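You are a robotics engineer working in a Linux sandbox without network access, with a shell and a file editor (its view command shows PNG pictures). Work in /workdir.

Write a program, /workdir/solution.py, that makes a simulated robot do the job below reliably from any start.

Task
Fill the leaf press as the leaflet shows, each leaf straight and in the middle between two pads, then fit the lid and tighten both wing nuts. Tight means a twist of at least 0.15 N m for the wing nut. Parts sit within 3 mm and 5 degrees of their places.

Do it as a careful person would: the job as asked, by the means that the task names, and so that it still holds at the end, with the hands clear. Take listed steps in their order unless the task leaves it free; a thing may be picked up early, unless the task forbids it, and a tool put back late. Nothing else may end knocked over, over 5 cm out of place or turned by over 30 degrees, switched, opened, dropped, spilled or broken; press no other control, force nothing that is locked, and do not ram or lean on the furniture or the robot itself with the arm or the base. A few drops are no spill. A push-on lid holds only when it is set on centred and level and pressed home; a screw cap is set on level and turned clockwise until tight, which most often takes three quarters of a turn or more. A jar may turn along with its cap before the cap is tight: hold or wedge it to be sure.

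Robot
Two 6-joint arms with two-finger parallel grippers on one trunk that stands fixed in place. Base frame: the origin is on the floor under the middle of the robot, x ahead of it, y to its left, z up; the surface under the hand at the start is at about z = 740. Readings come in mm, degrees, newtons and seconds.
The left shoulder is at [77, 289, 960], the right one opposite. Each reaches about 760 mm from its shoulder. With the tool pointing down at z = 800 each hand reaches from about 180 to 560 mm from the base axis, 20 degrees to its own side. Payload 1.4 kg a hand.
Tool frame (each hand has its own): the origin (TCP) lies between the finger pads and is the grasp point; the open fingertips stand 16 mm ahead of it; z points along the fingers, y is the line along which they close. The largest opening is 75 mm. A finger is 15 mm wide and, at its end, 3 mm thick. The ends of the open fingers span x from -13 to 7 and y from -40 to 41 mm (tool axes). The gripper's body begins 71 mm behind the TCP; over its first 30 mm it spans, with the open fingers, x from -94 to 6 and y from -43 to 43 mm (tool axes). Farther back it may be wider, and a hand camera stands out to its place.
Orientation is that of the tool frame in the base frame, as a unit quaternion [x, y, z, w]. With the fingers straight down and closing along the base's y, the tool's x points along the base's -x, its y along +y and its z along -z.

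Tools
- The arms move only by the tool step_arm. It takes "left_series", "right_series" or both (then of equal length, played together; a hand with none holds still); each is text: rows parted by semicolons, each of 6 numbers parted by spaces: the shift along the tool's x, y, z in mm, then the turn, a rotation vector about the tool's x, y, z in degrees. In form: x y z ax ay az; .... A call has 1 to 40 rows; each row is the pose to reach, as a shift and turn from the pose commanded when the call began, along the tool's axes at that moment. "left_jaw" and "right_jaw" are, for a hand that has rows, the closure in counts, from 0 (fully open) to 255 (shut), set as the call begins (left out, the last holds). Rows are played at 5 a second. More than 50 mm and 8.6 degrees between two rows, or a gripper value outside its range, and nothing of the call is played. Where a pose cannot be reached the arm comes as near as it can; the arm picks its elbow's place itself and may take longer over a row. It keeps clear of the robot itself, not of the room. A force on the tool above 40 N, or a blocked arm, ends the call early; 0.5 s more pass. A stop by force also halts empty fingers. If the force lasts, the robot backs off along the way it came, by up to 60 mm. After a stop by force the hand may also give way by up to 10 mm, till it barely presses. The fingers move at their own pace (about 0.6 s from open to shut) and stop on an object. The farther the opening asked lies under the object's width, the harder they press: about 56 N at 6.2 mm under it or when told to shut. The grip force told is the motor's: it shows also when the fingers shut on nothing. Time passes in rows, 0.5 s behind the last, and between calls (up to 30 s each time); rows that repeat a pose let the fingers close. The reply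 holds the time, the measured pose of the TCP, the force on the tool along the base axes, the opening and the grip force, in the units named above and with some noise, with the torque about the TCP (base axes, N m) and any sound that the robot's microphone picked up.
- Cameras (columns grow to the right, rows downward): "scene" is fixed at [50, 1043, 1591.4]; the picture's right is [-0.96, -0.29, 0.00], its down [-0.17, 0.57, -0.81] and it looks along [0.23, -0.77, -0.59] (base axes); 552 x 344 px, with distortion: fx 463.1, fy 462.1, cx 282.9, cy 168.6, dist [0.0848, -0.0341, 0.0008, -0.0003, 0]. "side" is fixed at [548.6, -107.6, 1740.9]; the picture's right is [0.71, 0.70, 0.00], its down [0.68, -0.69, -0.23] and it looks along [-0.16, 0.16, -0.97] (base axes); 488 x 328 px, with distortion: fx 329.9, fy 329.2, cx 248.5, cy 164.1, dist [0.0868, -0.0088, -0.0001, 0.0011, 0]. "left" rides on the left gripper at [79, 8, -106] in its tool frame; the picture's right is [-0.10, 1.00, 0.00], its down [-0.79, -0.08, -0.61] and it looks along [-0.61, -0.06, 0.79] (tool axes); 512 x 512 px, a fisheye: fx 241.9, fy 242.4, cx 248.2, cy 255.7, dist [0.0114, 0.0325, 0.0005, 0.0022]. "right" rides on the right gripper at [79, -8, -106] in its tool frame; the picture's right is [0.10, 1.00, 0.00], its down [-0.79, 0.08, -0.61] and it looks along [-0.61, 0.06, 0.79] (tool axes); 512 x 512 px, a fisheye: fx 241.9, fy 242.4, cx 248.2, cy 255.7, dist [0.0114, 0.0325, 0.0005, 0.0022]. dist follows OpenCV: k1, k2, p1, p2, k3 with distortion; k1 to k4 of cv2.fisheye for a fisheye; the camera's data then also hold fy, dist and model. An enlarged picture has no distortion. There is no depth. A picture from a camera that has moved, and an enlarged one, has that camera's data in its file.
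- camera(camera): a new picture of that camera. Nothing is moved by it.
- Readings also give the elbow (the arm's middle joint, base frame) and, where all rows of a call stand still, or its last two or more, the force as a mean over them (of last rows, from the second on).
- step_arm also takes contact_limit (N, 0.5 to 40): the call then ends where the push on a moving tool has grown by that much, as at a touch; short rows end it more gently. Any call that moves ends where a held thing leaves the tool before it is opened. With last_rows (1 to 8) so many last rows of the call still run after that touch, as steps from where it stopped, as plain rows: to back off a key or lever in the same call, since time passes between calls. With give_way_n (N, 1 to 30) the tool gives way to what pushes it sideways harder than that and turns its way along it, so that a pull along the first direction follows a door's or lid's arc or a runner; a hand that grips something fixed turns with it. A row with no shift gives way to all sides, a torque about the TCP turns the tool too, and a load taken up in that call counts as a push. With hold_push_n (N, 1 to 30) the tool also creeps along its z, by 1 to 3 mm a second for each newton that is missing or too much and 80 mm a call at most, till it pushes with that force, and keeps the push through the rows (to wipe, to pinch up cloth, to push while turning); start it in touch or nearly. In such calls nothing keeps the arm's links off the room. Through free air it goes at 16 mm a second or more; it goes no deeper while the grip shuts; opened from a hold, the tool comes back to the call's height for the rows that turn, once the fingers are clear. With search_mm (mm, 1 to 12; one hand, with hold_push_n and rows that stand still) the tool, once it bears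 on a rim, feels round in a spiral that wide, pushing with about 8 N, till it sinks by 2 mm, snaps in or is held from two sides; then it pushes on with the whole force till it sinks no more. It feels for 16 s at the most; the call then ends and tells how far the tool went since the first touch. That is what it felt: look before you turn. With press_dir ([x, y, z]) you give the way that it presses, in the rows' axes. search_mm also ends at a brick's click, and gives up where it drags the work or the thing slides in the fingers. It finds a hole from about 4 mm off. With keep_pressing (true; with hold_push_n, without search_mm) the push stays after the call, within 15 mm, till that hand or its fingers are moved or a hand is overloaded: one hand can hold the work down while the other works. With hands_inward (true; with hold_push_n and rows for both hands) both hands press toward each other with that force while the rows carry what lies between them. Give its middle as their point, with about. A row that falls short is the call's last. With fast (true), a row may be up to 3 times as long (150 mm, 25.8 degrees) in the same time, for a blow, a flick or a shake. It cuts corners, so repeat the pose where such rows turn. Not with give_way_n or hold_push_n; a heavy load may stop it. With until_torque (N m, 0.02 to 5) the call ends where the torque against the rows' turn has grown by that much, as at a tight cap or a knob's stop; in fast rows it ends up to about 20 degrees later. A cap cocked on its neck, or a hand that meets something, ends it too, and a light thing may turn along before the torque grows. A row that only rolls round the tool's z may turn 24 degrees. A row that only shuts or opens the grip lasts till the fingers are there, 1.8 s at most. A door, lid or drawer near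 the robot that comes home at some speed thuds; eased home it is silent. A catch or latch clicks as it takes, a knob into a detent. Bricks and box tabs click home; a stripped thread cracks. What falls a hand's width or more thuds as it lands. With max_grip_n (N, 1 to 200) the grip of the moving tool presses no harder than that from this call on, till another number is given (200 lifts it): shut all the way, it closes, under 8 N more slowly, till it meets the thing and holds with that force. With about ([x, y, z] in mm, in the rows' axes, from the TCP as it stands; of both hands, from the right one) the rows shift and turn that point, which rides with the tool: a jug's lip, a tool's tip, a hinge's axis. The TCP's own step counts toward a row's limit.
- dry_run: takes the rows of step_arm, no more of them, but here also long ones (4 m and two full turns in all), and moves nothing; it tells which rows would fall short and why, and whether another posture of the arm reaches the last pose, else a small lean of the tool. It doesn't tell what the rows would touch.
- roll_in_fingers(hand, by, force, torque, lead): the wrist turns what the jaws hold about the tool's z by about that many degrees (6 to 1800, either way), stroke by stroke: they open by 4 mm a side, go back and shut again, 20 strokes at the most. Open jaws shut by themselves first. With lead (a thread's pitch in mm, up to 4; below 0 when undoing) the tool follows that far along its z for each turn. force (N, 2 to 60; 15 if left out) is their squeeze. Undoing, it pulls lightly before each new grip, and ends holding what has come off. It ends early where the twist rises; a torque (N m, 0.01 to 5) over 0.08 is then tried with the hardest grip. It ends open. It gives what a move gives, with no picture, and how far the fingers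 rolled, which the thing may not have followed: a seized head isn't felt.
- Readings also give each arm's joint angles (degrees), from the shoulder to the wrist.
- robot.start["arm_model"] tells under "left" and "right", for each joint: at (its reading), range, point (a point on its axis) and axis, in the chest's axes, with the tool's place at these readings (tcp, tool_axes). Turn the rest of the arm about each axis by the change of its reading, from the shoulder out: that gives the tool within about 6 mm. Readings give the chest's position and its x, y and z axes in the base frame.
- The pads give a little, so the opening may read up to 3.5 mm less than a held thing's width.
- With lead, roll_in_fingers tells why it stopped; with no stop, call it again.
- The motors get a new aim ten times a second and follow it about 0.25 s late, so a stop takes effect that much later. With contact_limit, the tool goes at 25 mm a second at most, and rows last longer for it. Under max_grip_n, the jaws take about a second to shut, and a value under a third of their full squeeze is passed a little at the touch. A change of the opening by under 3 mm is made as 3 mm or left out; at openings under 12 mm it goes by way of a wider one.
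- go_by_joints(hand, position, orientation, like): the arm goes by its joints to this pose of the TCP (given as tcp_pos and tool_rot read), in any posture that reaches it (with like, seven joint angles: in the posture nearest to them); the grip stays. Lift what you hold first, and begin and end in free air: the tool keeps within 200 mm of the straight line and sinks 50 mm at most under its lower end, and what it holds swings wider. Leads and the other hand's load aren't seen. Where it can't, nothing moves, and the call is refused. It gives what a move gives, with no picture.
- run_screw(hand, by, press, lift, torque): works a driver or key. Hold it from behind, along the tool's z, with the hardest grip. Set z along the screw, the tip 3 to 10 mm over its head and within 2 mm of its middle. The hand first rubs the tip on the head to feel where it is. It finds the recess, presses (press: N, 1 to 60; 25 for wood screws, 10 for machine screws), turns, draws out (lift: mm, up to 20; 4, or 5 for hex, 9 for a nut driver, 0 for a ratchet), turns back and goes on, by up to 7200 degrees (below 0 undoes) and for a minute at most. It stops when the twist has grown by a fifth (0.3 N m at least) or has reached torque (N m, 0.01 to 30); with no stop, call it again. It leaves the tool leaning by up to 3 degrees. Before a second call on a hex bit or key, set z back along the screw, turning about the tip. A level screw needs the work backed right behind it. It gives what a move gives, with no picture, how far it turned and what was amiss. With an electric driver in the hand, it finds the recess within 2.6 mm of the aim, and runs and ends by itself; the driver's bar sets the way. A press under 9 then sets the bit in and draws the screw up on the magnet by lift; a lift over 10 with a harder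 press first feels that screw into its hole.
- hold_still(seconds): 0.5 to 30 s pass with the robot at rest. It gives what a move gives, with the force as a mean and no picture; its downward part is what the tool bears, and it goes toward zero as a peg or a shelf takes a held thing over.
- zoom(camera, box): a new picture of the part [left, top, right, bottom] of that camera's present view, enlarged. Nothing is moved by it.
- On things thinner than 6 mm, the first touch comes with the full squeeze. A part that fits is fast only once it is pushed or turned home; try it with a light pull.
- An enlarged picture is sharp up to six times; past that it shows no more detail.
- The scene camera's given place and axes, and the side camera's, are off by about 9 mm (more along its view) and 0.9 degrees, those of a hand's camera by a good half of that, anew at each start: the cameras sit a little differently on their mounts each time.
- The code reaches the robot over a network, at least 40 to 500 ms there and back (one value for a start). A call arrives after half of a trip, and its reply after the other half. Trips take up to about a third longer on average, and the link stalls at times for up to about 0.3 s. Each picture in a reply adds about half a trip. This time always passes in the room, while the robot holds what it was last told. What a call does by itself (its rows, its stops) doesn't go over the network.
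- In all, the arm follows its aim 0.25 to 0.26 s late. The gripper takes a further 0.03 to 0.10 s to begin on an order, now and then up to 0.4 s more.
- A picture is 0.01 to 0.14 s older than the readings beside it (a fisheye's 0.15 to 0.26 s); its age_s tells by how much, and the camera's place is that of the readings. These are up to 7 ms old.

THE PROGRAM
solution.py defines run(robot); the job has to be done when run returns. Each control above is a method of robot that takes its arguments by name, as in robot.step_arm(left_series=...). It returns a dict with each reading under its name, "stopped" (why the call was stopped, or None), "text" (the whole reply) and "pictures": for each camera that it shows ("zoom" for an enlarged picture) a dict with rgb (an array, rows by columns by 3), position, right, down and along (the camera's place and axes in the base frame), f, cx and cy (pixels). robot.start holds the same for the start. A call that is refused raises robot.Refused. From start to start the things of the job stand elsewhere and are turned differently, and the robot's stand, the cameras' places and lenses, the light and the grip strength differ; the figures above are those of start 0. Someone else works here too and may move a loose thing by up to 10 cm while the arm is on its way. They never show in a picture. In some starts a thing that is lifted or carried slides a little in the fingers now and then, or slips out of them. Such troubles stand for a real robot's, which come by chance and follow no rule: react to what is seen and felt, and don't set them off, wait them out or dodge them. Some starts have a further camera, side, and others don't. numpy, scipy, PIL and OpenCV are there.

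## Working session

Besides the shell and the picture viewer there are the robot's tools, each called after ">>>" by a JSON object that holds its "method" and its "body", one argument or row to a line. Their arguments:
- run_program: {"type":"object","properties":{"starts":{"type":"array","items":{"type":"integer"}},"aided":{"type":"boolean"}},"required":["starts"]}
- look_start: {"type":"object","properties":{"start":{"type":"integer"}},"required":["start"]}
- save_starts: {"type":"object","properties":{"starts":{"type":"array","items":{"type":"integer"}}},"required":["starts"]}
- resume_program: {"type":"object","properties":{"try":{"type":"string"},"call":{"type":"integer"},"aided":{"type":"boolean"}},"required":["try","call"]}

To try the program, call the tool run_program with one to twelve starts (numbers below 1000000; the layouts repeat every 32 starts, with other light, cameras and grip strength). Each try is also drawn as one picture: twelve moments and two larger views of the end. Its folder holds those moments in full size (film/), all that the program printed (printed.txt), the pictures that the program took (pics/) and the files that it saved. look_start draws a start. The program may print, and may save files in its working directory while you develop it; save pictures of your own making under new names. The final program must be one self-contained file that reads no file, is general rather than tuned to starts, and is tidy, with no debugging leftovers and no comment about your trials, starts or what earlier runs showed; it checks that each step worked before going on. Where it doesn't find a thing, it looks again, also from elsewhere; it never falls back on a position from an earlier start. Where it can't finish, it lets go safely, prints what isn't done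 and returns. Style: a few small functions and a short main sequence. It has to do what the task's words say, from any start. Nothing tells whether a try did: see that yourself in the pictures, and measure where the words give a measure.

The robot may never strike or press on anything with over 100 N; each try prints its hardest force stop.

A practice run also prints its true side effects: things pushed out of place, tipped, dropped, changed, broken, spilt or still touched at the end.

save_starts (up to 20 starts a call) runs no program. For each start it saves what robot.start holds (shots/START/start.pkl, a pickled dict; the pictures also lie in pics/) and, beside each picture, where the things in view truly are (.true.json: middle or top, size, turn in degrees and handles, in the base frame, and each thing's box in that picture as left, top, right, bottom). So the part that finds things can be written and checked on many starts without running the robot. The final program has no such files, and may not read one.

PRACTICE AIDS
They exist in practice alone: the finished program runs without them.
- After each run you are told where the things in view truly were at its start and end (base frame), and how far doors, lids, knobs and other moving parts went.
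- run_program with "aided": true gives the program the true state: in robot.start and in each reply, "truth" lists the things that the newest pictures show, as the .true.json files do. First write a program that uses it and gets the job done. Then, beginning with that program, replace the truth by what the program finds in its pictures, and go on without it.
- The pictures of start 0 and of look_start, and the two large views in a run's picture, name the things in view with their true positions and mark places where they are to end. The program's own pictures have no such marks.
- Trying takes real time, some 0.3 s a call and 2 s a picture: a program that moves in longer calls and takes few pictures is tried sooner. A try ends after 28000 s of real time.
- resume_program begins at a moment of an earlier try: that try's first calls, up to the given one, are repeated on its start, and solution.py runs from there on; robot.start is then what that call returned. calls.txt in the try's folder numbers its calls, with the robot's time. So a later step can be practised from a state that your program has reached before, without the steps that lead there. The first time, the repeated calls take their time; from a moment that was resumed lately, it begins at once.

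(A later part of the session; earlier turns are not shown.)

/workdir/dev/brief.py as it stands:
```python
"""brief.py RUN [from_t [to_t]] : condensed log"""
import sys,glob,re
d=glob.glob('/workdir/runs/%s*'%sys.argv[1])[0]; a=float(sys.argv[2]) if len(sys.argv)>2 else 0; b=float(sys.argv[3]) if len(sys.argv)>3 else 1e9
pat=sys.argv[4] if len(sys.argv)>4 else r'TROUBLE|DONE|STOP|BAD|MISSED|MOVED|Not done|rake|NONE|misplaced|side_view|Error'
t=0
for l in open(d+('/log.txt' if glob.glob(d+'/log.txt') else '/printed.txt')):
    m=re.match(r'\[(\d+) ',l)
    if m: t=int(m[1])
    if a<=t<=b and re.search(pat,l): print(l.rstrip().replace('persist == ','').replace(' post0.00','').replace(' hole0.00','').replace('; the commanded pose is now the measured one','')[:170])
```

>>> {"method": "run_program", "body": {
  "starts": [9,19,21,4,7,14,15,16],
  "aided": true
}}

```text
start 9: the program ran to its end; ended at 1646 s after 774 calls; force stops 0; side effects: none; picture: runs/038_start9/film.png
truly, at the start (base frame, mm): press base middle [373.0, 223.0, 769.0], turned 144.0 degrees; blotting pad middle [219.0, 402.0, 754.0], turned -86.0 degrees; red oak leaf middle [305.0, -34.0, 753.0], turned -89.0 degrees; blotting pad middle [304.0, 407.0, 754.0], turned -86.0 degrees; yellow beech leaf middle [390.0, -32.0, 753.0], turned -89.0 degrees; blotting pad middle [389.0, 413.0, 754.0], turned -86.0 degrees; green salal leaf middle [220.0, -36.0, 753.0], turned -89.0 degrees; blotting pad middle [474.0, 418.0, 754.0], turned -86.0 degrees; press lid middle [468.0, 16.0, 756.0], turned -102.0 degrees; wing nut middle [521.0, 236.0, 750.0], turned -108.0 degrees; wing nut middle [523.0, 139.0, 750.0], turned -71.0 degrees; leaf rest middle [348.0, -33.0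, 746.0], turned -89.0 degrees; pad rest middle [347.0, 410.0, 746.0], turned -86.0 degrees; leaf press leaflet middle [693.0, 196.0, 873.0], turned -94.0 degrees
truly, at the end (base frame, mm): press base middle [285.0, 128.0, 769.0], turned 68.0 degrees; blotting pad middle [284.0, 127.0, 775.0], turned 68.0 degrees; red oak leaf middle [284.0, 128.0, 760.0], turned -113.0 degrees; blotting pad middle [284.0, 127.0, 763.0], turned 68.0 degrees; yellow beech leaf middle [284.0, 127.0, 766.0], turned -112.0 degrees; blotting pad middle [284.0, 127.0, 756.0], turned -112.0 degrees; green salal leaf middle [284.0, 127.0, 772.0], turned -112.0 degrees; blotting pad middle [285.0, 128.0, 769.0], turned 68.0 degrees; press lid middle [284.0, 127.0, 784.0], turned 68.0 degrees; wing nut middle [260.0, 66.0, 800.0], turned -30.0 degrees; wing nut middle [309.0, 189.0, 800.0], turned 35.0 degrees; pad rest middle [347.0, 410.0, 746.0], turned -86.0 degrees; blue t-shirt middle [448.0, -469.0, 742.0], its own corners (two of the hem, then the upper outer ends) [[196.0, -336.0, 742.0], [242.0, -666.0, 742.0], [597.0, -703.0, 743.0], [527.0, -203.0, 743.0]], the middle of its top edge [649.0, -441.0, 742.0], 100% lying open; oak tray middle [325.0, 690.0, 751.0], turned -90.0 degrees; twin vase middle [507.0, 700.0, 789.0], turned -90.0 degrees; leaf rest middle [347.0, -33.0, 746.0], turned -89.0 degrees
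[1506] Trying again, because the left hand cannot reach its aim.

start 19: the program ran to its end; ended at 869 s after 460 calls; force stops 0; side effects: none; picture: runs/038_start19/film.png
truly, at the start (base frame, mm): press base middle [342.0, 132.0, 769.0], turned 97.0 degrees; blotting pad middle [228.0, 391.0, 754.0], turned -86.0 degrees; red oak leaf middle [308.0, -47.0, 753.0], turned -92.0 degrees; blotting pad middle [313.0, 397.0, 754.0], turned -86.0 degrees; yellow beech leaf middle [393.0, -50.0, 753.0], turned -92.0 degrees; blotting pad middle [397.0, 404.0, 754.0], turned -86.0 degrees; green salal leaf middle [223.0, -43.0, 753.0], turned -92.0 degrees; blotting pad middle [482.0, 410.0, 754.0], turned -86.0 degrees; press lid middle [463.0, -88.0, 757.0], turned 77.0 degrees; wing nut middle [478.0, 209.0, 750.0], turned -83.0 degrees; wing nut middle [450.0, 87.0, 750.0], turned -94.0 degrees; leaf rest middle [351.0, -48.0, 746.0], turned -92.0 degrees; pad rest middle [355.0, 400.0, 746.0], turned -86.0 degrees; leaf press leaflet middle [687.0, 198.0, 873.0], turned -79.0 degrees; blue t-shirt middle [448.0, -469.0, 742.0], its own corners (two of the hem, then the upper outer ends) [[196.0, -336.0, 742.0], [242.0, -666.0, 742.0], [597.0, -703.0, 743.0], [527.0, -203.0, 743.0]], the middle of its top edge [649.0, -441.0, 742.0], 100% lying open
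truly, at the end (base frame, mm): press base middle [292.0, 141.0, 769.0], turned 81.0 degrees; blotting pad middle [292.0, 141.0, 776.0], turned 81.0 degrees; red oak leaf middle [292.0, 142.0, 760.0], turned -99.0 degrees; blotting pad middle [293.0, 142.0, 769.0], turned 81.0 degrees; yellow beech leaf middle [292.0, 140.0, 766.0], turned -100.0 degrees; blotting pad middle [292.0, 141.0, 756.0], turned -99.0 degrees; green salal leaf middle [292.0, 141.0, 772.0], turned -99.0 degrees; blotting pad middle [291.0, 141.0, 763.0], turned 81.0 degrees; press lid middle [456.0, -86.0, 757.0], turned 80.0 degrees; wing nut middle [478.0, 209.0, 750.0], turned -83.0 degrees; wing nut middle [450.0, 87.0, 750.0], turned -94.0 degrees; pad rest middle [355.0, 400.0, 746.0], turned -86.0 degrees; blue t-shirt middle [448.0, -469.0, 742.0], its own corners (two of the hem, then the upper outer ends) [[196.0, -336.0, 742.0], [242.0, -666.0, 742.0], [597.0, -703.0, 743.0], [527.0, -203.0, 743.0]], the middle of its top edge [649.0, -441.0, 742.0], 100% lying open; oak tray middle [325.0, 690.0, 751.0], turned -90.0 degrees; twin vase middle [507.0, 700.0, 789.0], turned -90.0 degrees; leaf rest middle [369.0, -46.0, 746.0], turned -92.0 degrees
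[717] Trying again, because the press cannot be measured.
[753] Trying again, because the press cannot be measured.
[786] Trying again, because the press cannot be measured.
[820] Trying again, because the press cannot be measured.
[852] Not done, because the press cannot be measured.

start 21: the program ran to its end; ended at 1380 s after 744 calls; force stops 0; side effects: none; picture: runs/038_start21/film.png
truly, at the start (base frame, mm): press base middle [310.0, 99.0, 769.0], turned 20.0 degrees; blotting pad middle [222.0, 331.0, 754.0], turned -82.0 degrees; red oak leaf middle [313.0, -120.0, 753.0], turned -83.0 degrees; blotting pad middle [307.0, 343.0, 754.0], turned -82.0 degrees; yellow beech leaf middle [397.0, -110.0, 753.0], turned -83.0 degrees; blotting pad middle [391.0, 355.0, 754.0], turned -82.0 degrees; green salal leaf middle [228.0, -131.0, 753.0], turned -83.0 degrees; blotting pad middle [475.0, 367.0, 754.0], turned -82.0 degrees; press lid middle [481.0, -99.0, 758.0], turned -83.0 degrees; wing nut middle [485.0, 223.0, 746.0], turned 21.0 degrees; wing nut middle [477.0, 129.0, 746.0], turned 101.0 degrees; leaf rest middle [355.0, -115.0, 746.0], turned -83.0 degrees; pad rest middle [349.0, 349.0, 746.0], turned -82.0 degrees; leaf press leaflet middle [684.0, 172.0, 873.0], turned -88.0 degrees
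truly, at the end (base frame, mm): press base middle [291.0, 65.0, 769.0], turned 75.0 degrees; blotting pad middle [292.0, 66.0, 775.0], turned -104.0 degrees; red oak leaf middle [291.0, 66.0, 760.0], turned 76.0 degrees; blotting pad middle [292.0, 66.0, 763.0], turned -105.0 degrees; yellow beech leaf middle [292.0, 66.0, 766.0], turned 75.0 degrees; blotting pad middle [291.0, 64.0, 756.0], turned -105.0 degrees; green salal leaf middle [292.0, 67.0, 772.0], turned 75.0 degrees; blotting pad middle [292.0, 66.0, 769.0], turned -105.0 degrees; press lid middle [291.0, 66.0, 784.0], turned -105.0 degrees; wing nut middle [275.0, 1.0, 800.0], turned -35.0 degrees; wing nut middle [308.0, 128.0, 800.0], turned -161.0 degrees; pad rest middle [349.0, 349.0, 746.0], turned -82.0 degrees; blue t-shirt middle [448.0, -519.0, 742.0], its own corners (two of the hem, then the upper outer ends) [[196.0, -386.0, 742.0], [242.0, -716.0, 742.0], [597.0, -753.0, 743.0], [527.0, -253.0, 743.0]], the middle of its top edge [649.0, -491.0, 742.0], 100% lying open; oak tray middle [325.0, 640.0, 751.0], turned -90.0 degrees; leaf rest middle [355.0, -115.0, 746.0], turned -83.0 degrees; twin vase middle [507.0, 650.0, 789.0], turned -90.0 degrees

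start 4: the program ran to its end; ended at 1597 s after 720 calls; force stops 0; side effects: none; picture: runs/038_start4/film.png
truly, at the start (base frame, mm): press base middle [470.0, -49.0, 769.0], turned -144.0 degrees; blotting pad middle [376.0, 194.0, 754.0], turned -86.0 degrees; red oak leaf middle [460.0, -207.0, 753.0], turned -90.0 degrees; blotting pad middle [461.0, 199.0, 754.0], turned -86.0 degrees; yellow beech leaf middle [545.0, -208.0, 753.0], turned -90.0 degrees; blotting pad middle [545.0, 205.0, 754.0], turned -86.0 degrees; green salal leaf middle [375.0, -207.0, 753.0], turned -90.0 degrees; blotting pad middle [630.0, 210.0, 754.0], turned -86.0 degrees; press lid middle [630.0, -208.0, 758.0], turned -90.0 degrees; wing nut middle [504.0, 72.0, 750.0], turned -89.0 degrees; wing nut middle [628.0, -50.0, 750.0], turned -59.0 degrees; oak tray middle [425.0, 540.0, 751.0], turned -90.0 degrees; leaf rest middle [503.0, -207.0, 746.0], turned -90.0 degrees; pad rest middle [503.0, 202.0, 746.0], turned -86.0 degrees; twin vase middle [607.0, 550.0, 789.0], turned -90.0 degrees
truly, at the end (base frame, mm): press base middle [387.0, -14.0, 769.0], turned -95.0 degrees; blotting pad middle [387.0, -15.0, 756.0], turned -95.0 degrees; red oak leaf middle [388.0, -15.0, 760.0], turned 85.0 degrees; blotting pad middle [387.0, -15.0, 763.0], turned -95.0 degrees; yellow beech leaf middle [388.0, -16.0, 766.0], turned 85.0 degrees; blotting pad middle [387.0, -15.0, 769.0], turned -95.0 degrees; green salal leaf middle [388.0, -16.0, 772.0], turned 85.0 degrees; blotting pad middle [387.0, -14.0, 775.0], turned -95.0 degrees; press lid middle [387.0, -15.0, 784.0], turned -95.0 degrees; wing nut middle [393.0, 51.0, 800.0], turned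 18.0 degrees; wing nut middle [381.0, -80.0, 800.0], turned -120.0 degrees; oak tray middle [425.0, 540.0, 751.0], turned -90.0 degrees; pad rest middle [503.0, 202.0, 746.0], turned -86.0 degrees; leaf rest middle [503.0, -207.0, 746.0], turned -90.0 degrees; twin vase middle [607.0, 550.0, 789.0], turned -90.0 degrees; blue t-shirt middle [548.0, -619.0, 742.0], its own corners (two of the hem, then the upper outer ends) [[296.0, -486.0, 742.0], [342.0, -816.0, 742.0], [697.0, -853.0, 743.0], [627.0, -353.0, 743.0]], the middle of its top edge [749.0, -591.0, 742.0], 100% lying open

start 7: the program ran to its end; ended at 1526 s after 781 calls; force stops 0; side effects: none; picture: runs/038_start7/film.png
truly, at the start (base frame, mm): press base middle [363.0, 153.0, 769.0], turned 63.0 degrees; blotting pad middle [356.0, 342.0, 754.0], turned -86.0 degrees; red oak leaf middle [445.0, -115.0, 753.0], turned -91.0 degrees; blotting pad middle [440.0, 348.0, 754.0], turned -86.0 degrees; yellow beech leaf middle [530.0, -116.0, 753.0], turned -91.0 degrees; blotting pad middle [525.0, 354.0, 754.0], turned -86.0 degrees; green salal leaf middle [360.0, -113.0, 753.0], turned -91.0 degrees; blotting pad middle [610.0, 360.0, 754.0], turned -86.0 degrees; press lid middle [615.0, -118.0, 758.0], turned -91.0 degrees; wing nut middle [489.0, 179.0, 746.0], turned -72.0 degrees; wing nut middle [596.0, 179.0, 750.0], turned -103.0 degrees; leaf rest middle [487.0, -115.0, 746.0], turned -91.0 degrees; pad rest middle [483.0, 351.0, 746.0], turned -86.0 degrees; oak tray middle [425.0, 640.0, 751.0], turned -90.0 degrees
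truly, at the end (base frame, mm): press base middle [334.0, 50.0, 769.0], turned 86.0 degrees; blotting pad middle [334.0, 50.0, 756.0], turned -94.0 degrees; red oak leaf middle [335.0, 50.0, 760.0], turned 85.0 degrees; blotting pad middle [334.0, 50.0, 763.0], turned -94.0 degrees; yellow beech leaf middle [335.0, 49.0, 766.0], turned 85.0 degrees; blotting pad middle [334.0, 49.0, 769.0], turned -94.0 degrees; green salal leaf middle [334.0, 51.0, 772.0], turned -95.0 degrees; blotting pad middle [334.0, 50.0, 775.0], turned 86.0 degrees; press lid middle [334.0, 51.0, 784.0], turned -94.0 degrees; wing nut middle [339.0, 116.0, 800.0], turned -157.0 degrees; wing nut middle [329.0, -16.0, 800.0], turned -28.0 degrees; pad rest middle [483.0, 351.0, 746.0], turned -86.0 degrees; oak tray middle [425.0, 640.0, 751.0], turned -90.0 degrees; blue t-shirt middle [548.0, -519.0, 742.0], its own corners (two of the hem, then the upper outer ends) [[296.0, -386.0, 742.0], [342.0, -716.0, 742.0], [697.0, -753.0, 743.0], [627.0, -253.0, 743.0]], the middle of its top edge [749.0, -491.0, 742.0], 100% lying open; leaf rest middle [487.0, -115.0, 746.0], turned -91.0 degrees; twin vase middle [607.0, 650.0, 789.0], turned -90.0 degrees
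[685] Trying again, because the right arm was stopped: stopped in row 4 (right hand): the held thing left the tool; 
[925] Trying again, because the left arm was stopped: stopped in row 3 (left hand): the held thing left the tool; th

start 14: the program ran to its end; ended at 1445 s after 731 calls; force stops 0; side effects: none; picture: runs/038_start14/film.png
truly, at the start (base frame, mm): press base middle [414.0, 61.0, 769.0], turned 145.0 degrees; blotting pad middle [341.0, 306.0, 754.0], turned -94.0 degrees; red oak leaf middle [405.0, -124.0, 753.0], turned -117.0 degrees; blotting pad middle [426.0, 300.0, 754.0], turned -94.0 degrees; yellow beech leaf middle [480.0, -163.0, 753.0], turned -117.0 degrees; blotting pad middle [511.0, 294.0, 754.0], turned -94.0 degrees; green salal leaf middle [330.0, -85.0, 753.0], turned -117.0 degrees; blotting pad middle [596.0, 288.0, 754.0], turned -94.0 degrees; press lid middle [556.0, -202.0, 758.0], turned -117.0 degrees; wing nut middle [616.0, 102.0, 750.0], turned -71.0 degrees; wing nut middle [625.0, 17.0, 750.0], turned -105.0 degrees; leaf rest middle [443.0, -143.0, 746.0], turned -117.0 degrees; pad rest middle [469.0, 297.0, 746.0], turned -94.0 degrees; leaf press leaflet middle [764.0, -42.0, 873.0], turned -89.0 degrees
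truly, at the end (base frame, mm): press base middle [347.0, 78.0, 769.0], turned 83.0 degrees; blotting pad middle [347.0, 78.0, 763.0], turned 83.0 degrees; red oak leaf middle [346.0, 78.0, 760.0], turned -97.0 degrees; blotting pad middle [347.0, 77.0, 756.0], turned -97.0 degrees; yellow beech leaf middle [346.0, 78.0, 766.0], turned -96.0 degrees; blotting pad middle [347.0, 79.0, 769.0], turned 83.0 degrees; green salal leaf middle [347.0, 79.0, 772.0], turned -97.0 degrees; blotting pad middle [347.0, 78.0, 775.0], turned 83.0 degrees; press lid middle [347.0, 77.0, 784.0], turned -96.0 degrees; wing nut middle [339.0, 13.0, 800.0], turned 176.0 degrees; wing nut middle [354.0, 144.0, 800.0], turned -153.0 degrees; pad rest middle [469.0, 297.0, 746.0], turned -94.0 degrees; oak tray middle [425.0, 590.0, 751.0], turned -90.0 degrees; leaf rest middle [443.0, -143.0, 746.0], turned -117.0 degrees; blue t-shirt middle [548.0, -569.0, 742.0], its own corners (two of the hem, then the upper outer ends) [[296.0, -436.0, 742.0], [342.0, -766.0, 742.0], [697.0, -803.0, 743.0], [627.0, -303.0, 743.0]], the middle of its top edge [749.0, -541.0, 742.0], 100% lying open; twin vase middle [607.0, 600.0, 789.0], turned -90.0 degrees

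start 15: the program ran to its end; ended at 1677 s after 792 calls; force stops 0; side effects: none; picture: runs/038_start15/film.png
truly, at the start (base frame, mm): press base middle [390.0, 187.0, 769.0], turned -4.0 degrees; blotting pad middle [292.0, 334.0, 754.0], turned -89.0 degrees; red oak leaf middle [353.0, -38.0, 753.0], turned -78.0 degrees; blotting pad middle [377.0, 336.0, 754.0], turned -89.0 degrees; yellow beech leaf middle [437.0, -20.0, 753.0], turned -78.0 degrees; blotting pad middle [462.0, 338.0, 754.0], turned -89.0 degrees; green salal leaf middle [270.0, -56.0, 753.0], turned -78.0 degrees; blotting pad middle [547.0, 339.0, 754.0], turned -89.0 degrees; press lid middle [512.0, -34.0, 758.0], turned -101.0 degrees; wing nut middle [497.0, 130.0, 750.0], turned -84.0 degrees; wing nut middle [542.0, 162.0, 750.0], turned -81.0 degrees; pad rest middle [420.0, 337.0, 746.0], turned -89.0 degrees; leaf rest middle [395.0, -29.0, 746.0], turned -78.0 degrees; leaf press leaflet middle [724.0, 183.0, 873.0], turned -89.0 degrees
truly, at the end (base frame, mm): press base middle [286.0, 104.0, 769.0], turned -97.0 degrees; blotting pad middle [286.0, 105.0, 763.0], turned -96.0 degrees; red oak leaf middle [287.0, 106.0, 760.0], turned 83.0 degrees; blotting pad middle [286.0, 106.0, 756.0], turned -96.0 degrees; yellow beech leaf middle [286.0, 105.0, 766.0], turned 84.0 degrees; blotting pad middle [286.0, 106.0, 769.0], turned -96.0 degrees; green salal leaf middle [286.0, 105.0, 772.0], turned -96.0 degrees; blotting pad middle [286.0, 105.0, 775.0], turned 84.0 degrees; press lid middle [286.0, 105.0, 784.0], turned -96.0 degrees; wing nut middle [294.0, 170.0, 800.0], turned -151.0 degrees; wing nut middle [279.0, 39.0, 800.0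], turned -49.0 degrees; pad rest middle [420.0, 337.0, 746.0], turned -89.0 degrees; blue t-shirt middle [498.0, -519.0, 742.0], its own corners (two of the hem, then the upper outer ends) [[246.0, -386.0, 742.0], [292.0, -716.0, 742.0], [647.0, -753.0, 743.0], [577.0, -253.0, 743.0]], the middle of its top edge [699.0, -491.0, 742.0], 100% lying open; oak tray middle [375.0, 640.0, 751.0], turned -90.0 degrees; twin vase middle [557.0, 650.0, 789.0], turned -90.0 degrees; leaf rest middle [396.0, -29.0, 746.0], turned -78.0 degrees
[305] Trying again, because the press cannot be measured.
[468] Trying again, because the press cannot be measured.
[514] Trying again, because the press cannot be measured.
[561] Trying again, because the press cannot be measured.

start 16: the program ran to its end; ended at 1876 s after 810 calls; force stops 0; side effects: none; picture: runs/038_start16/film.png
truly, at the start (base frame, mm): press base middle [486.0, 24.0, 769.0], turned 86.0 degrees; blotting pad middle [358.0, 266.0, 754.0], turned -92.0 degrees; red oak leaf middle [397.0, -155.0, 753.0], turned -89.0 degrees; blotting pad middle [443.0, 263.0, 754.0], turned -92.0 degrees; yellow beech leaf middle [482.0, -153.0, 753.0], turned -89.0 degrees; blotting pad middle [528.0, 260.0, 754.0], turned -92.0 degrees; green salal leaf middle [312.0, -157.0, 753.0], turned -89.0 degrees; blotting pad middle [613.0, 257.0, 754.0], turned -92.0 degrees; press lid middle [592.0, -177.0, 758.0], turned -86.0 degrees; wing nut middle [563.0, 122.0, 746.0], turned -86.0 degrees; wing nut middle [605.0, 100.0, 750.0], turned -85.0 degrees; oak tray middle [425.0, 540.0, 751.0], turned -90.0 degrees; leaf rest middle [440.0, -154.0, 746.0], turned -89.0 degrees; pad rest middle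 [485.0, 261.0, 746.0], turned -92.0 degrees; twin vase middle [607.0, 550.0, 789.0], turned -90.0 degrees
truly, at the end (base frame, mm): press base middle [375.0, 20.0, 769.0], turned 84.0 degrees; blotting pad middle [375.0, 21.0, 756.0], turned -96.0 degrees; red oak leaf middle [376.0, 21.0, 760.0], turned 84.0 degrees; blotting pad middle [375.0, 21.0, 763.0], turned -96.0 degrees; yellow beech leaf middle [376.0, 22.0, 766.0], turned 84.0 degrees; blotting pad middle [375.0, 21.0, 769.0], turned -96.0 degrees; green salal leaf middle [376.0, 21.0, 772.0], turned 84.0 degrees; blotting pad middle [375.0, 21.0, 775.0], turned -96.0 degrees; press lid middle [375.0, 21.0, 784.0], turned -96.0 degrees; wing nut middle [368.0, -45.0, 800.0], turned -121.0 degrees; wing nut middle [382.0, 86.0, 800.0], turned -158.0 degrees; oak tray middle [425.0, 540.0, 751.0], turned -90.0 degrees; pad rest middle [485.0, 261.0, 746.0], turned -92.0 degrees; leaf rest middle [440.0, -154.0, 746.0], turned -89.0 degrees; blue t-shirt middle [549.0, -619.0, 742.0], its own corners (two of the hem, then the upper outer ends) [[296.0, -486.0, 742.0], [342.0, -816.0, 742.0], [697.0, -853.0, 743.0], [627.0, -353.0, 743.0]], the middle of its top edge [749.0, -591.0, 742.0], 100% lying open; twin vase middle [607.0, 550.0, 789.0], turned -90.0 degrees
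[1105] Trying again, because the left arm was stopped: stopped in row 5 (left hand): the held thing left the tool; th
```

```bash
cd /workdir; python3 dev/brief.py 038_start19 560 760 | cut -c1-220 | head -70
```

```text
[568 p111] misplaced green leaf OK [ 0.39 -0.65  0.46 -0.22  0.27  0.1 ] s1.00 r0.10
[568 p112] DONE add_layer green leaf call 303 cpu 28
[577 p115] plan_move pad (211.4 391.1 754.5 y94.6 t0.0) NONE
[577 p115] plan_move pad (211.4 391.1 754.5 y94.6 t0.0) NONE
[600 p116] rake pad (211.4 391.1 754.5 y94.6 t0.0) -> (252.6 393.2 753.2 y94.3 t0.0)
[641 p121] side_view_error [0.7 0.7 0.3 0.1]
[687 p128] misplaced pad OK [ -0.87  -0.35 -29.38  -0.14   0.03 179.92] s0.99 r0.11
[687 p129] DONE add_layer pad call 360 cpu 35
[717 p134] TROUBLE in look_past_load : the press cannot be measured
[753 p138] TROUBLE in look_past_load : the press cannot be measured
```

```bash
cd /workdir && python3 dev/brief.py 038_start15 230 640 | cut -c1-200 | head -120
```

```text
[252 p56] side_view_error [ 0.1  0.3 -0.2 -0.1]
[268 p59] misplaced pad OK [ 1.1   0.21  0.84  0.17 -0.43  0.17] s0.98 r0.10
[268 p60] DONE add_layer pad call 145 cpu 13
[305 p65] sight_press right MISSED top(292.6 89.8 745.3 y80.8 t0.2) s1.00 bolts 0.00 tip0.00 off[0.  0.1 3.3 0. ]
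[305 p65] TROUBLE in look_past_load : the press cannot be measured
[384 p74] misplaced red leaf OK [-0.24 -1.85  0.12  0.07 -0.1   1.38] s1.00 r0.14
[384 p75] DONE add_layer red leaf call 196 cpu 18
[420 p81] side_view_error [-0.  -0.8  1.7 -0.9]
[434 p84] misplaced pad OK [  1.06   0.17 -18.03   0.01   0.47  -0.01] s0.98 r0.08
[434 p85] DONE add_layer pad call 223 cpu 20
[468 p90] sight_press right MISSED top(292.5 88.5 744.1 y80.5 t0.3) s1.00 bolts 0.00 tip0.00 off[-0.1  0.1  2.1 -0. ]
[468 p90] TROUBLE in look_past_load : the press cannot be measured
[514 p94] sight_press right MISSED top(292.3 88.2 743.7 y80.6 t0.3) s1.00 bolts 0.00 tip0.00 off[-0.1  0.1  1.7 -0. ]
[514 p94] TROUBLE in look_past_load : the press cannot be measured
[561 p98] sight_press right MISSED top(292.4 88.5 744.0 y80.6 t0.3) s1.00 bolts 0.00 tip0.00 off[-0.1  0.1  2.  -0. ]
[561 p98] TROUBLE in look_past_load : the press cannot be measured
```

```bash
cd /workdir && sed -n '/^\[687/,/^\[760/p' runs/038_start19/log.txt | cut -c1-230 | head -30; echo; sed -n '/^\[268/,/^\[390/p' runs/038_start15/log.txt | cut -c1-200 | head -50; for s in 9 19 21 4 7 14 15 16; do echo == $s; grep -E "TROUBLE|MISSED|BAD|MOVED|travel " runs/038_start$s/log.txt | cut -c1-190; done
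```

```text
[687 p128] sight_press left (277.4 140.2 742.6 y81.2 t0.0) top(277.2 141.2 744.7 y81.2 t0.1) s0.99 bolts 0.81 tip1.00 off[ 0.8  0.3  1.7 -0.1]
[687 p128] misplaced pad OK [ -0.87  -0.35 -29.38  -0.14   0.03 179.92] s0.99 r0.11 post0.00 hole0.00
[687 p129]   T base [292.0, 141.0] y81 | p(0.0 0.0 756 y0) RED(1.0 0.2 760 y0) p(-0.2 1.0 763 y0) YEL(-1.0 -0.2 766 y-1) p(1.1 -0.8 769 y0) GRE(0.0 0.0 772 y0) p(0.0 0.0 776 y0)
[687 p129] persist == DONE add_layer pad call 360 cpu 35
[696 p131] sight right lid (448.0 -92.0 748.0 y78.0 t0.0) -> (448.7 -92.8 750.3 y77.5 t8.1) s1.00 r0.05 post0.00 hole1.00
[696 p131] plan_move lid (448.7 -92.8 751.9 y77.5 t8.1) right at-3 tilt10 -> (277.4 140.2 778.6 y81.2 t0.0)
[703 p132] sight_press right (277.7 141.5 742.4 y81.6 t0.0) top(277.0 141.0 744.0 y81.5 t0.7) s0.99 bolts 0.99 tip0.97 off[-0.4  0.7  1.3 -0.2]
[708 p133] sight right lid (448.7 -92.8 751.9 y77.5 t8.1) -> (448.2 -91.0 748.8 y77.3 t7.5) s1.00 r0.05 post0.00 hole1.00
[716 p133] pick lid w55.5
[717 p134] measure_load [-1.12  0.06  0.38 -0.43 -0.01  1.06] w55.5 s1.00 r0.05 post0.00 hole1.00
[717 p134] TROUBLE in look_past_load : the press cannot be measured
[717 p134] Trying again, because the press cannot be measured.
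[732 p135] sight right lid (445.9 -94.6 752.0 y-102.9 t0.0) -> (445.0 -92.6 750.0 y-101.1 t7.8) s0.99 r0.06 post0.00 hole1.00
[732 p135] plan_move lid (445.0 -92.6 751.4 y-101.1 t7.8) right at3 tilt-10 -> (277.7 141.5 778.4 y-98.4 t0.0)
[739 p136] sight_press right (277.6 141.3 742.5 y81.7 t0.0) top(276.9 140.7 744.6 y81.6 t0.8) s1.00 bolts 0.99 tip1.00 off[-0.5  0.6  1.6 -0.1]
[744 p137] sight right lid (445.0 -92.6 751.4 y-101.1 t7.8) -> (445.1 -91.6 749.2 y-101.3 t7.6) s1.00 r0.06 post0.00 hole1.00
[752 p137] pick lid w55.5
[753 p138] measure_load [ 0.86  1.23 -0.04  0.33 -0.08 -0.04] w55.5 s1.00 r0.05 post0.00 hole1.00
[753 p138] TROUBLE in look_past_load : the press cannot be measured
[753 p138] Trying again, because the press cannot be measured.
[768 p139] sight right lid (443.4 -95.0 752.0 y-101.5 t0.0) -> (443.9 -93.0 749.9 y-100.6 t7.6) s0.99 r0.05 post0.00 hole1.00
[768 p139] plan_move lid (443.9 -93.0 751.2 y-100.6 t7.6) right at3 tilt-10 -> (277.6 141.3 778.5 y-98.3 t0.0)
[774 p140] sight_press right (277.8 141.5 742.4 y81.7 t0.0) top(277.0 141.0 744.3 y81.6 t0.9) s0.99 bolts 0.98 tip0.97 off[-0.6  0.8  1.6 -0.1]
[779 p141] sight right lid (443.9 -93.0 751.2 y-100.6 t7.6) -> (443.2 -91.4 749.1 y-100.8 t7.4) s1.00 r0.05 post0.00 hole1.00
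[785 p141] pick lid w55.5
[786 p142] measure_load [ 0.47  0.9   0.01  0.27 -0.23 -0.24] w55.5 s1.00 r0.06 post0.00 hole1.00
[786 p142] TROUBLE in look_past_load : the press cannot be measured
[786 p142] Trying again, because the press cannot be measured.
[801 p143] sight right lid (441.9 -96.0 752.0 y-101.2 t0.0) -> (442.3 -92.4 749.8 y-100.7 t7.6) s0.99 r0.06 post0.00 hole1.00
[801 p143] plan_move lid (442.3 -92.4 751.2 y-100.7 t7.6) right at3 tilt-10 -> (277.8 141.5 778.4 y-98.3 t0.0)

[268 p59] sight_press left (291.6 87.1 743.8 y80.5 t0.0) top(291.3 88.7 744.8 y80.7 t0.3) s0.99 bolts 0.94 tip0.78 off[ 1.   0.3 -0.1  0.2]
[268 p59] misplaced pad OK [ 1.1   0.21  0.84  0.17 -0.43  0.17] s0.98 r0.10 post0.00 hole0.00
[268 p60]   T base [282.0, 101.0] y-97 | p(-1.0 -0.1 756 y0)
[268 p60] persist == DONE add_layer pad call 145 cpu 13
[278 p62] sight right red leaf (358.0 -66.0 748.0 y102.0 t0.0) -> (355.4 -55.4 751.2 y-80.1 t0.0) s0.95 r0.19 post0.00 hole0.00
[278 p62] plan_move red leaf (355.4 -55.4 751.2 y-80.1 t0.0) right at6 tilt0 -> (291.6 87.1 760.3 y80.5 t0.0)
[285 p63] sight right red leaf (355.4 -55.4 751.2 y-80.1 t0.0) -> (355.4 -52.8 752.7 y-80.2 t0.0) s0.97 r0.15 post0.00 hole0.00
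[296 p63] pick red leaf w38.2
[298 p64] measure_load [-0.98 -0.02  1.59 -0.29 -0.12 -0.36] w38.2 s0.98 r0.15 post0.00 hole0.00
[305 p65] sight_press right MISSED top(292.6 89.8 745.3 y80.8 t0.2) s1.00 bolts 0.00 tip0.00 off[0.  0.1 3.3 0. ]
[305 p65] TROUBLE in look_past_load : the press cannot be measured
[305 p65] Trying again, because the press cannot be measured.
[327 p66] sight right red leaf (355.2 -59.9 752.0 y99.8 t0.0) -> (352.9 -55.1 751.9 y-80.3 t0.0) s0.96 r0.17 post0.00 hole0.00
[327 p66] plan_move red leaf (352.9 -55.1 751.9 y-80.3 t0.0) right at6 tilt0 -> (291.6 87.1 760.3 y80.5 t0.0)
[333 p67] sight right red leaf (352.9 -55.1 751.9 y-80.3 t0.0) -> (353.2 -53.9 752.7 y-80.3 t0.0) s0.97 r0.15 post0.00 hole0.00
[344 p67] pick red leaf w38.2
[346 p68] measure_load [-1.01 -0.18  0.84 -0.42 -0.15 -0.4 ] w38.2 s0.98 r0.15 post0.00 hole0.00
[353 p69] sight_press right (292.5 89.3 742.8 y80.7 t0.0) top(292.3 90.0 745.8 y80.9 t0.1) s1.00 bolts 1.00 tip1.00 off[1.  0.4 1.8 0.2]
[353 p69] measure_load [ 0.9   0.02 -1.54  0.98 -0.94 -0.13] w38.2 s0.93 r0.20 post0.00 hole0.00
[356 p70] sight_press right (292.6 88.8 742.5 y80.8 t0.0) top(292.3 89.5 744.7 y80.8 t0.3) s0.99 bolts 0.99 tip0.97 off[0.9 0.4 1.3 0.1]
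[356 p70] measure_load [ 0.02 -0.04 -0.03 -0.73  0.61  0.07] w38.2 s0.95 r0.18 post0.00 hole0.00
[364 p71] sight_press right (292.1 89.0 742.1 y80.9 t0.0) top(291.8 89.9 743.7 y81.0 t0.3) s0.99 bolts 0.99 tip0.94 off[0.9 0.5 1.5 0.2]
[364 p71] measure_load [-0.29 -0.01  0.33  0.13  0.1  -0.01] w38.2 s0.97 r0.17 post0.00 hole0.00
[373 p72] sight_press right (292.0 89.2 742.1 y80.8 t0.0) top(291.6 90.1 743.8 y81.0 t0.3) s0.99 bolts 0.97 tip0.92 off[0.8 0.5 1.6 0.2]
[373 p72] measure_load [ 0.12  0.01 -0.1  -0.19 -0.1   0.01] w38.2 s0.97 r0.17 post0.00 hole0.00
[381 p73] sight_press right (292.2 88.7 742.0 y80.7 t0.0) top(291.9 89.6 743.6 y80.8 t0.3) s0.98 bolts 0.99 tip0.97 off[0.8 0.4 1.7 0.2]
[381 p73] measure_load [-0.02 -0.   -0.1  -0.12 -0.1  -0.04] w38.2 s0.95 r0.17 post0.00 hole0.00
[381 p73] lay_leaf before release [ 0.6 -0.  10.4 -0.2 -0.2 -0.1]
[384 p74] sight_press right (290.5 90.0 742.0 y79.4 t0.0) top(291.9 89.8 744.7 y81.0 t0.4) s0.99 bolts 0.99 tip1.00 off[-0.4  0.7  3.2 -0.2]
[384 p74] misplaced red leaf OK [-0.24 -1.85  0.12  0.07 -0.1   1.38] s1.00 r0.14 post0.00 hole0.00
[384 p75]   T base [282.0, 101.0] y-97 | p(-1.0 -0.1 756 y0) RED(0.0 0.0 760 y0)
[384 p75] persist == DONE add_layer red leaf call 196 cpu 18
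[394 p77] sight left pad (314.0 320.0 748.0 y90.0 t0.0) -> (313.9 321.6 754.1 y88.4 t0.0) s0.96 r0.13 post0.00 hole0.92
[394 p77] plan_move pad (313.9 321.6 754.1 y88.4 t0.0) left at0 tilt0 -> (290.5 90.0 760.5 y79.4 t0.0)
[403 p78] sight_press left (292.1 87.9 742.6 y80.5 t0.0) top(291.9 89.1 743.9 y80.7 t0.4) s0.99 bolts 0.92 tip1.00 off[1.2 0.2 1.2 0.2]
[407 p79] sight left pad (313.9 321.6 754.1 y88.4 t0.0) -> (314.4 322.0 753.5 y88.5 t0.0) s0.96 r0.12 post0.00 hole0.83
[414 p79] pick pad w55.6
[416 p80] measure_load [ 0.94  0.4   0.49  0.41 -0.58  0.03] w55.6 s0.99 r0.07 post0.00 hole0.92
[420 p81] sight_press left (291.3 88.0 740.8 y81.4 t0.0) top(292.1 88.4 743.7 y80.9 t0.5) s0.99 bolts 0.79 tip0.94 off[ 0.8 -0.5  3.7 -0.5]
[420 p81] side_view_error [-0.  -0.8  1.7 -0.9]
[423 p82] measure_load [ 0.08  0.02  0.02 -0.26 -0.01  0.03] w55.6 s0.96 r0.13 post0.00 hole1.00
[428 p83] measure_load [-0.21  0.04 -0.01  0.15 -0.09 -0.06] w55.6 s0.94 r0.15 post0.00 hole0.71
[434 p84] sight_press left (291.7 87.4 744.2 y80.3 t0.0) top(291.7 88.4 744.7 y80.3 t0.5) s0.98 bolts 0.85 tip0.73 off[ 0.6 -0.  -0.8  0. ]
[434 p84] misplaced pad OK [  1.06   0.17 -18.03   0.01   0.47  -0.01] s0.98 r0.08 post0.00 hole0.00
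[434 p85]   T base [282.0, 101.0] y-97 | p(-1.0 -0.1 756 y0) RED(0.0 0.0 760 y0) p(1.0 0.1 763 y0)
[434 p85] persist == DONE add_layer pad call 223 cpu 20
[444 p87] sight right yellow leaf (442.0 -46.0 748.0 y102.0 t0.0) -> (439.6 -40.4 751.4 y-80.4 t0.0) s0.94 r0.15 post0.00 hole0.00
[444 p87] plan_move yellow leaf (439.6 -40.4 751.4 y-80.4 t0.0) right at2 tilt0 -> (291.7 87.4 767.2 y80.3 t0.0)
[451 p88] sight right yellow leaf (439.6 -40.4 751.4 y-80.4 t0.0) -> (438.2 -38.3 750.4 y-80.0 t0.0) s0.94 r0.16 post0.00 hole0.00
[459 p88] pick yellow leaf w38.9
== 9
[159 p34] sight_press left MISSED top(288.9 118.6 743.1 y69.7 t0.6) s0.41 post0.52
[226 p49] pick lid MOVED
[1489 p225] TROUBLE in steady : the left hand cannot reach its aim
== 19
[48 p11] sight_press right MISSED top(341.9 136.8 749.4 y97.0 t3.2) s0.48 post0.09
[130 p29] travel right off [-7.5  3.8 -1.7] q[ 1. 24. 84. 69. 90.  1.]
[717 p134] TROUBLE in look_past_load : the press cannot be measured
[753 p138] TROUBLE in look_past_load : the press cannot be measured
[786 p142] TROUBLE in look_past_load : the press cannot be measured
[820 p146] TROUBLE in look_past_load : the press cannot be measured
[852 p150] TROUBLE in look_past_load : the press cannot be measured
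== 21
== 4
== 7
[272 p62] sight_press right MISSED top(325.8 51.1 744.4 y91.0 t0.4) s0.98 bolts 0.88 tip0.48 off[-1.9  1.2  3.1  0.2]
[381 p84] sight_press right MISSED top(326.4 51.5 743.9 y90.8 t0.4) s1.00 bolts 0.00 tip0.00 off[-0.1  0.   1.9 -0. ]
[685 p136] TROUBLE in fetch : the right arm was stopped: stopped in row 4 (right hand): the held thing left the tool; the commanded pose is now the measured one
[686 p136] TROUBLE in travel : the right arm was stopped: stopped in row 1 (right hand): the held thing left the tool; the commanded pose is now the measured one
[898 p164] grip_nut left rel-90 tilt20 MOVED
[925 p171] TROUBLE in travel : the left arm was stopped: stopped in row 3 (left hand): the held thing left the tool; the commanded pose is now the measured one
== 14
[822 p149] grip_nut left rel-90 tilt35 MOVED
== 15
[160 p34] sight_press left MISSED top(290.0 88.1 741.7 y79.9 t0.1) s0.64 post0.92
[305 p65] sight_press right MISSED top(292.6 89.8 745.3 y80.8 t0.2) s1.00 bolts 0.00 tip0.00 off[0.  0.1 3.3 0. ]
[305 p65] TROUBLE in look_past_load : the press cannot be measured
[468 p90] sight_press right MISSED top(292.5 88.5 744.1 y80.5 t0.3) s1.00 bolts 0.00 tip0.00 off[-0.1  0.1  2.1 -0. ]
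[468 p90] TROUBLE in look_past_load : the press cannot be measured
[514 p94] sight_press right MISSED top(292.3 88.2 743.7 y80.6 t0.3) s1.00 bolts 0.00 tip0.00 off[-0.1  0.1  1.7 -0. ]
[514 p94] TROUBLE in look_past_load : the press cannot be measured
[561 p98] sight_press right MISSED top(292.4 88.5 744.0 y80.6 t0.3) s1.00 bolts 0.00 tip0.00 off[-0.1  0.1  2.  -0. ]
[561 p98] TROUBLE in look_past_load : the press cannot be measured
== 16
[1008 p143] sight_press left MISSED top(362.6 21.5 744.6 y88.7 t1.1) s0.55 post0.00
[1105 p159] TROUBLE in travel : the left arm was stopped: stopped in row 5 (left hand): the held thing left the tool; the commanded pose is now the measured one
```

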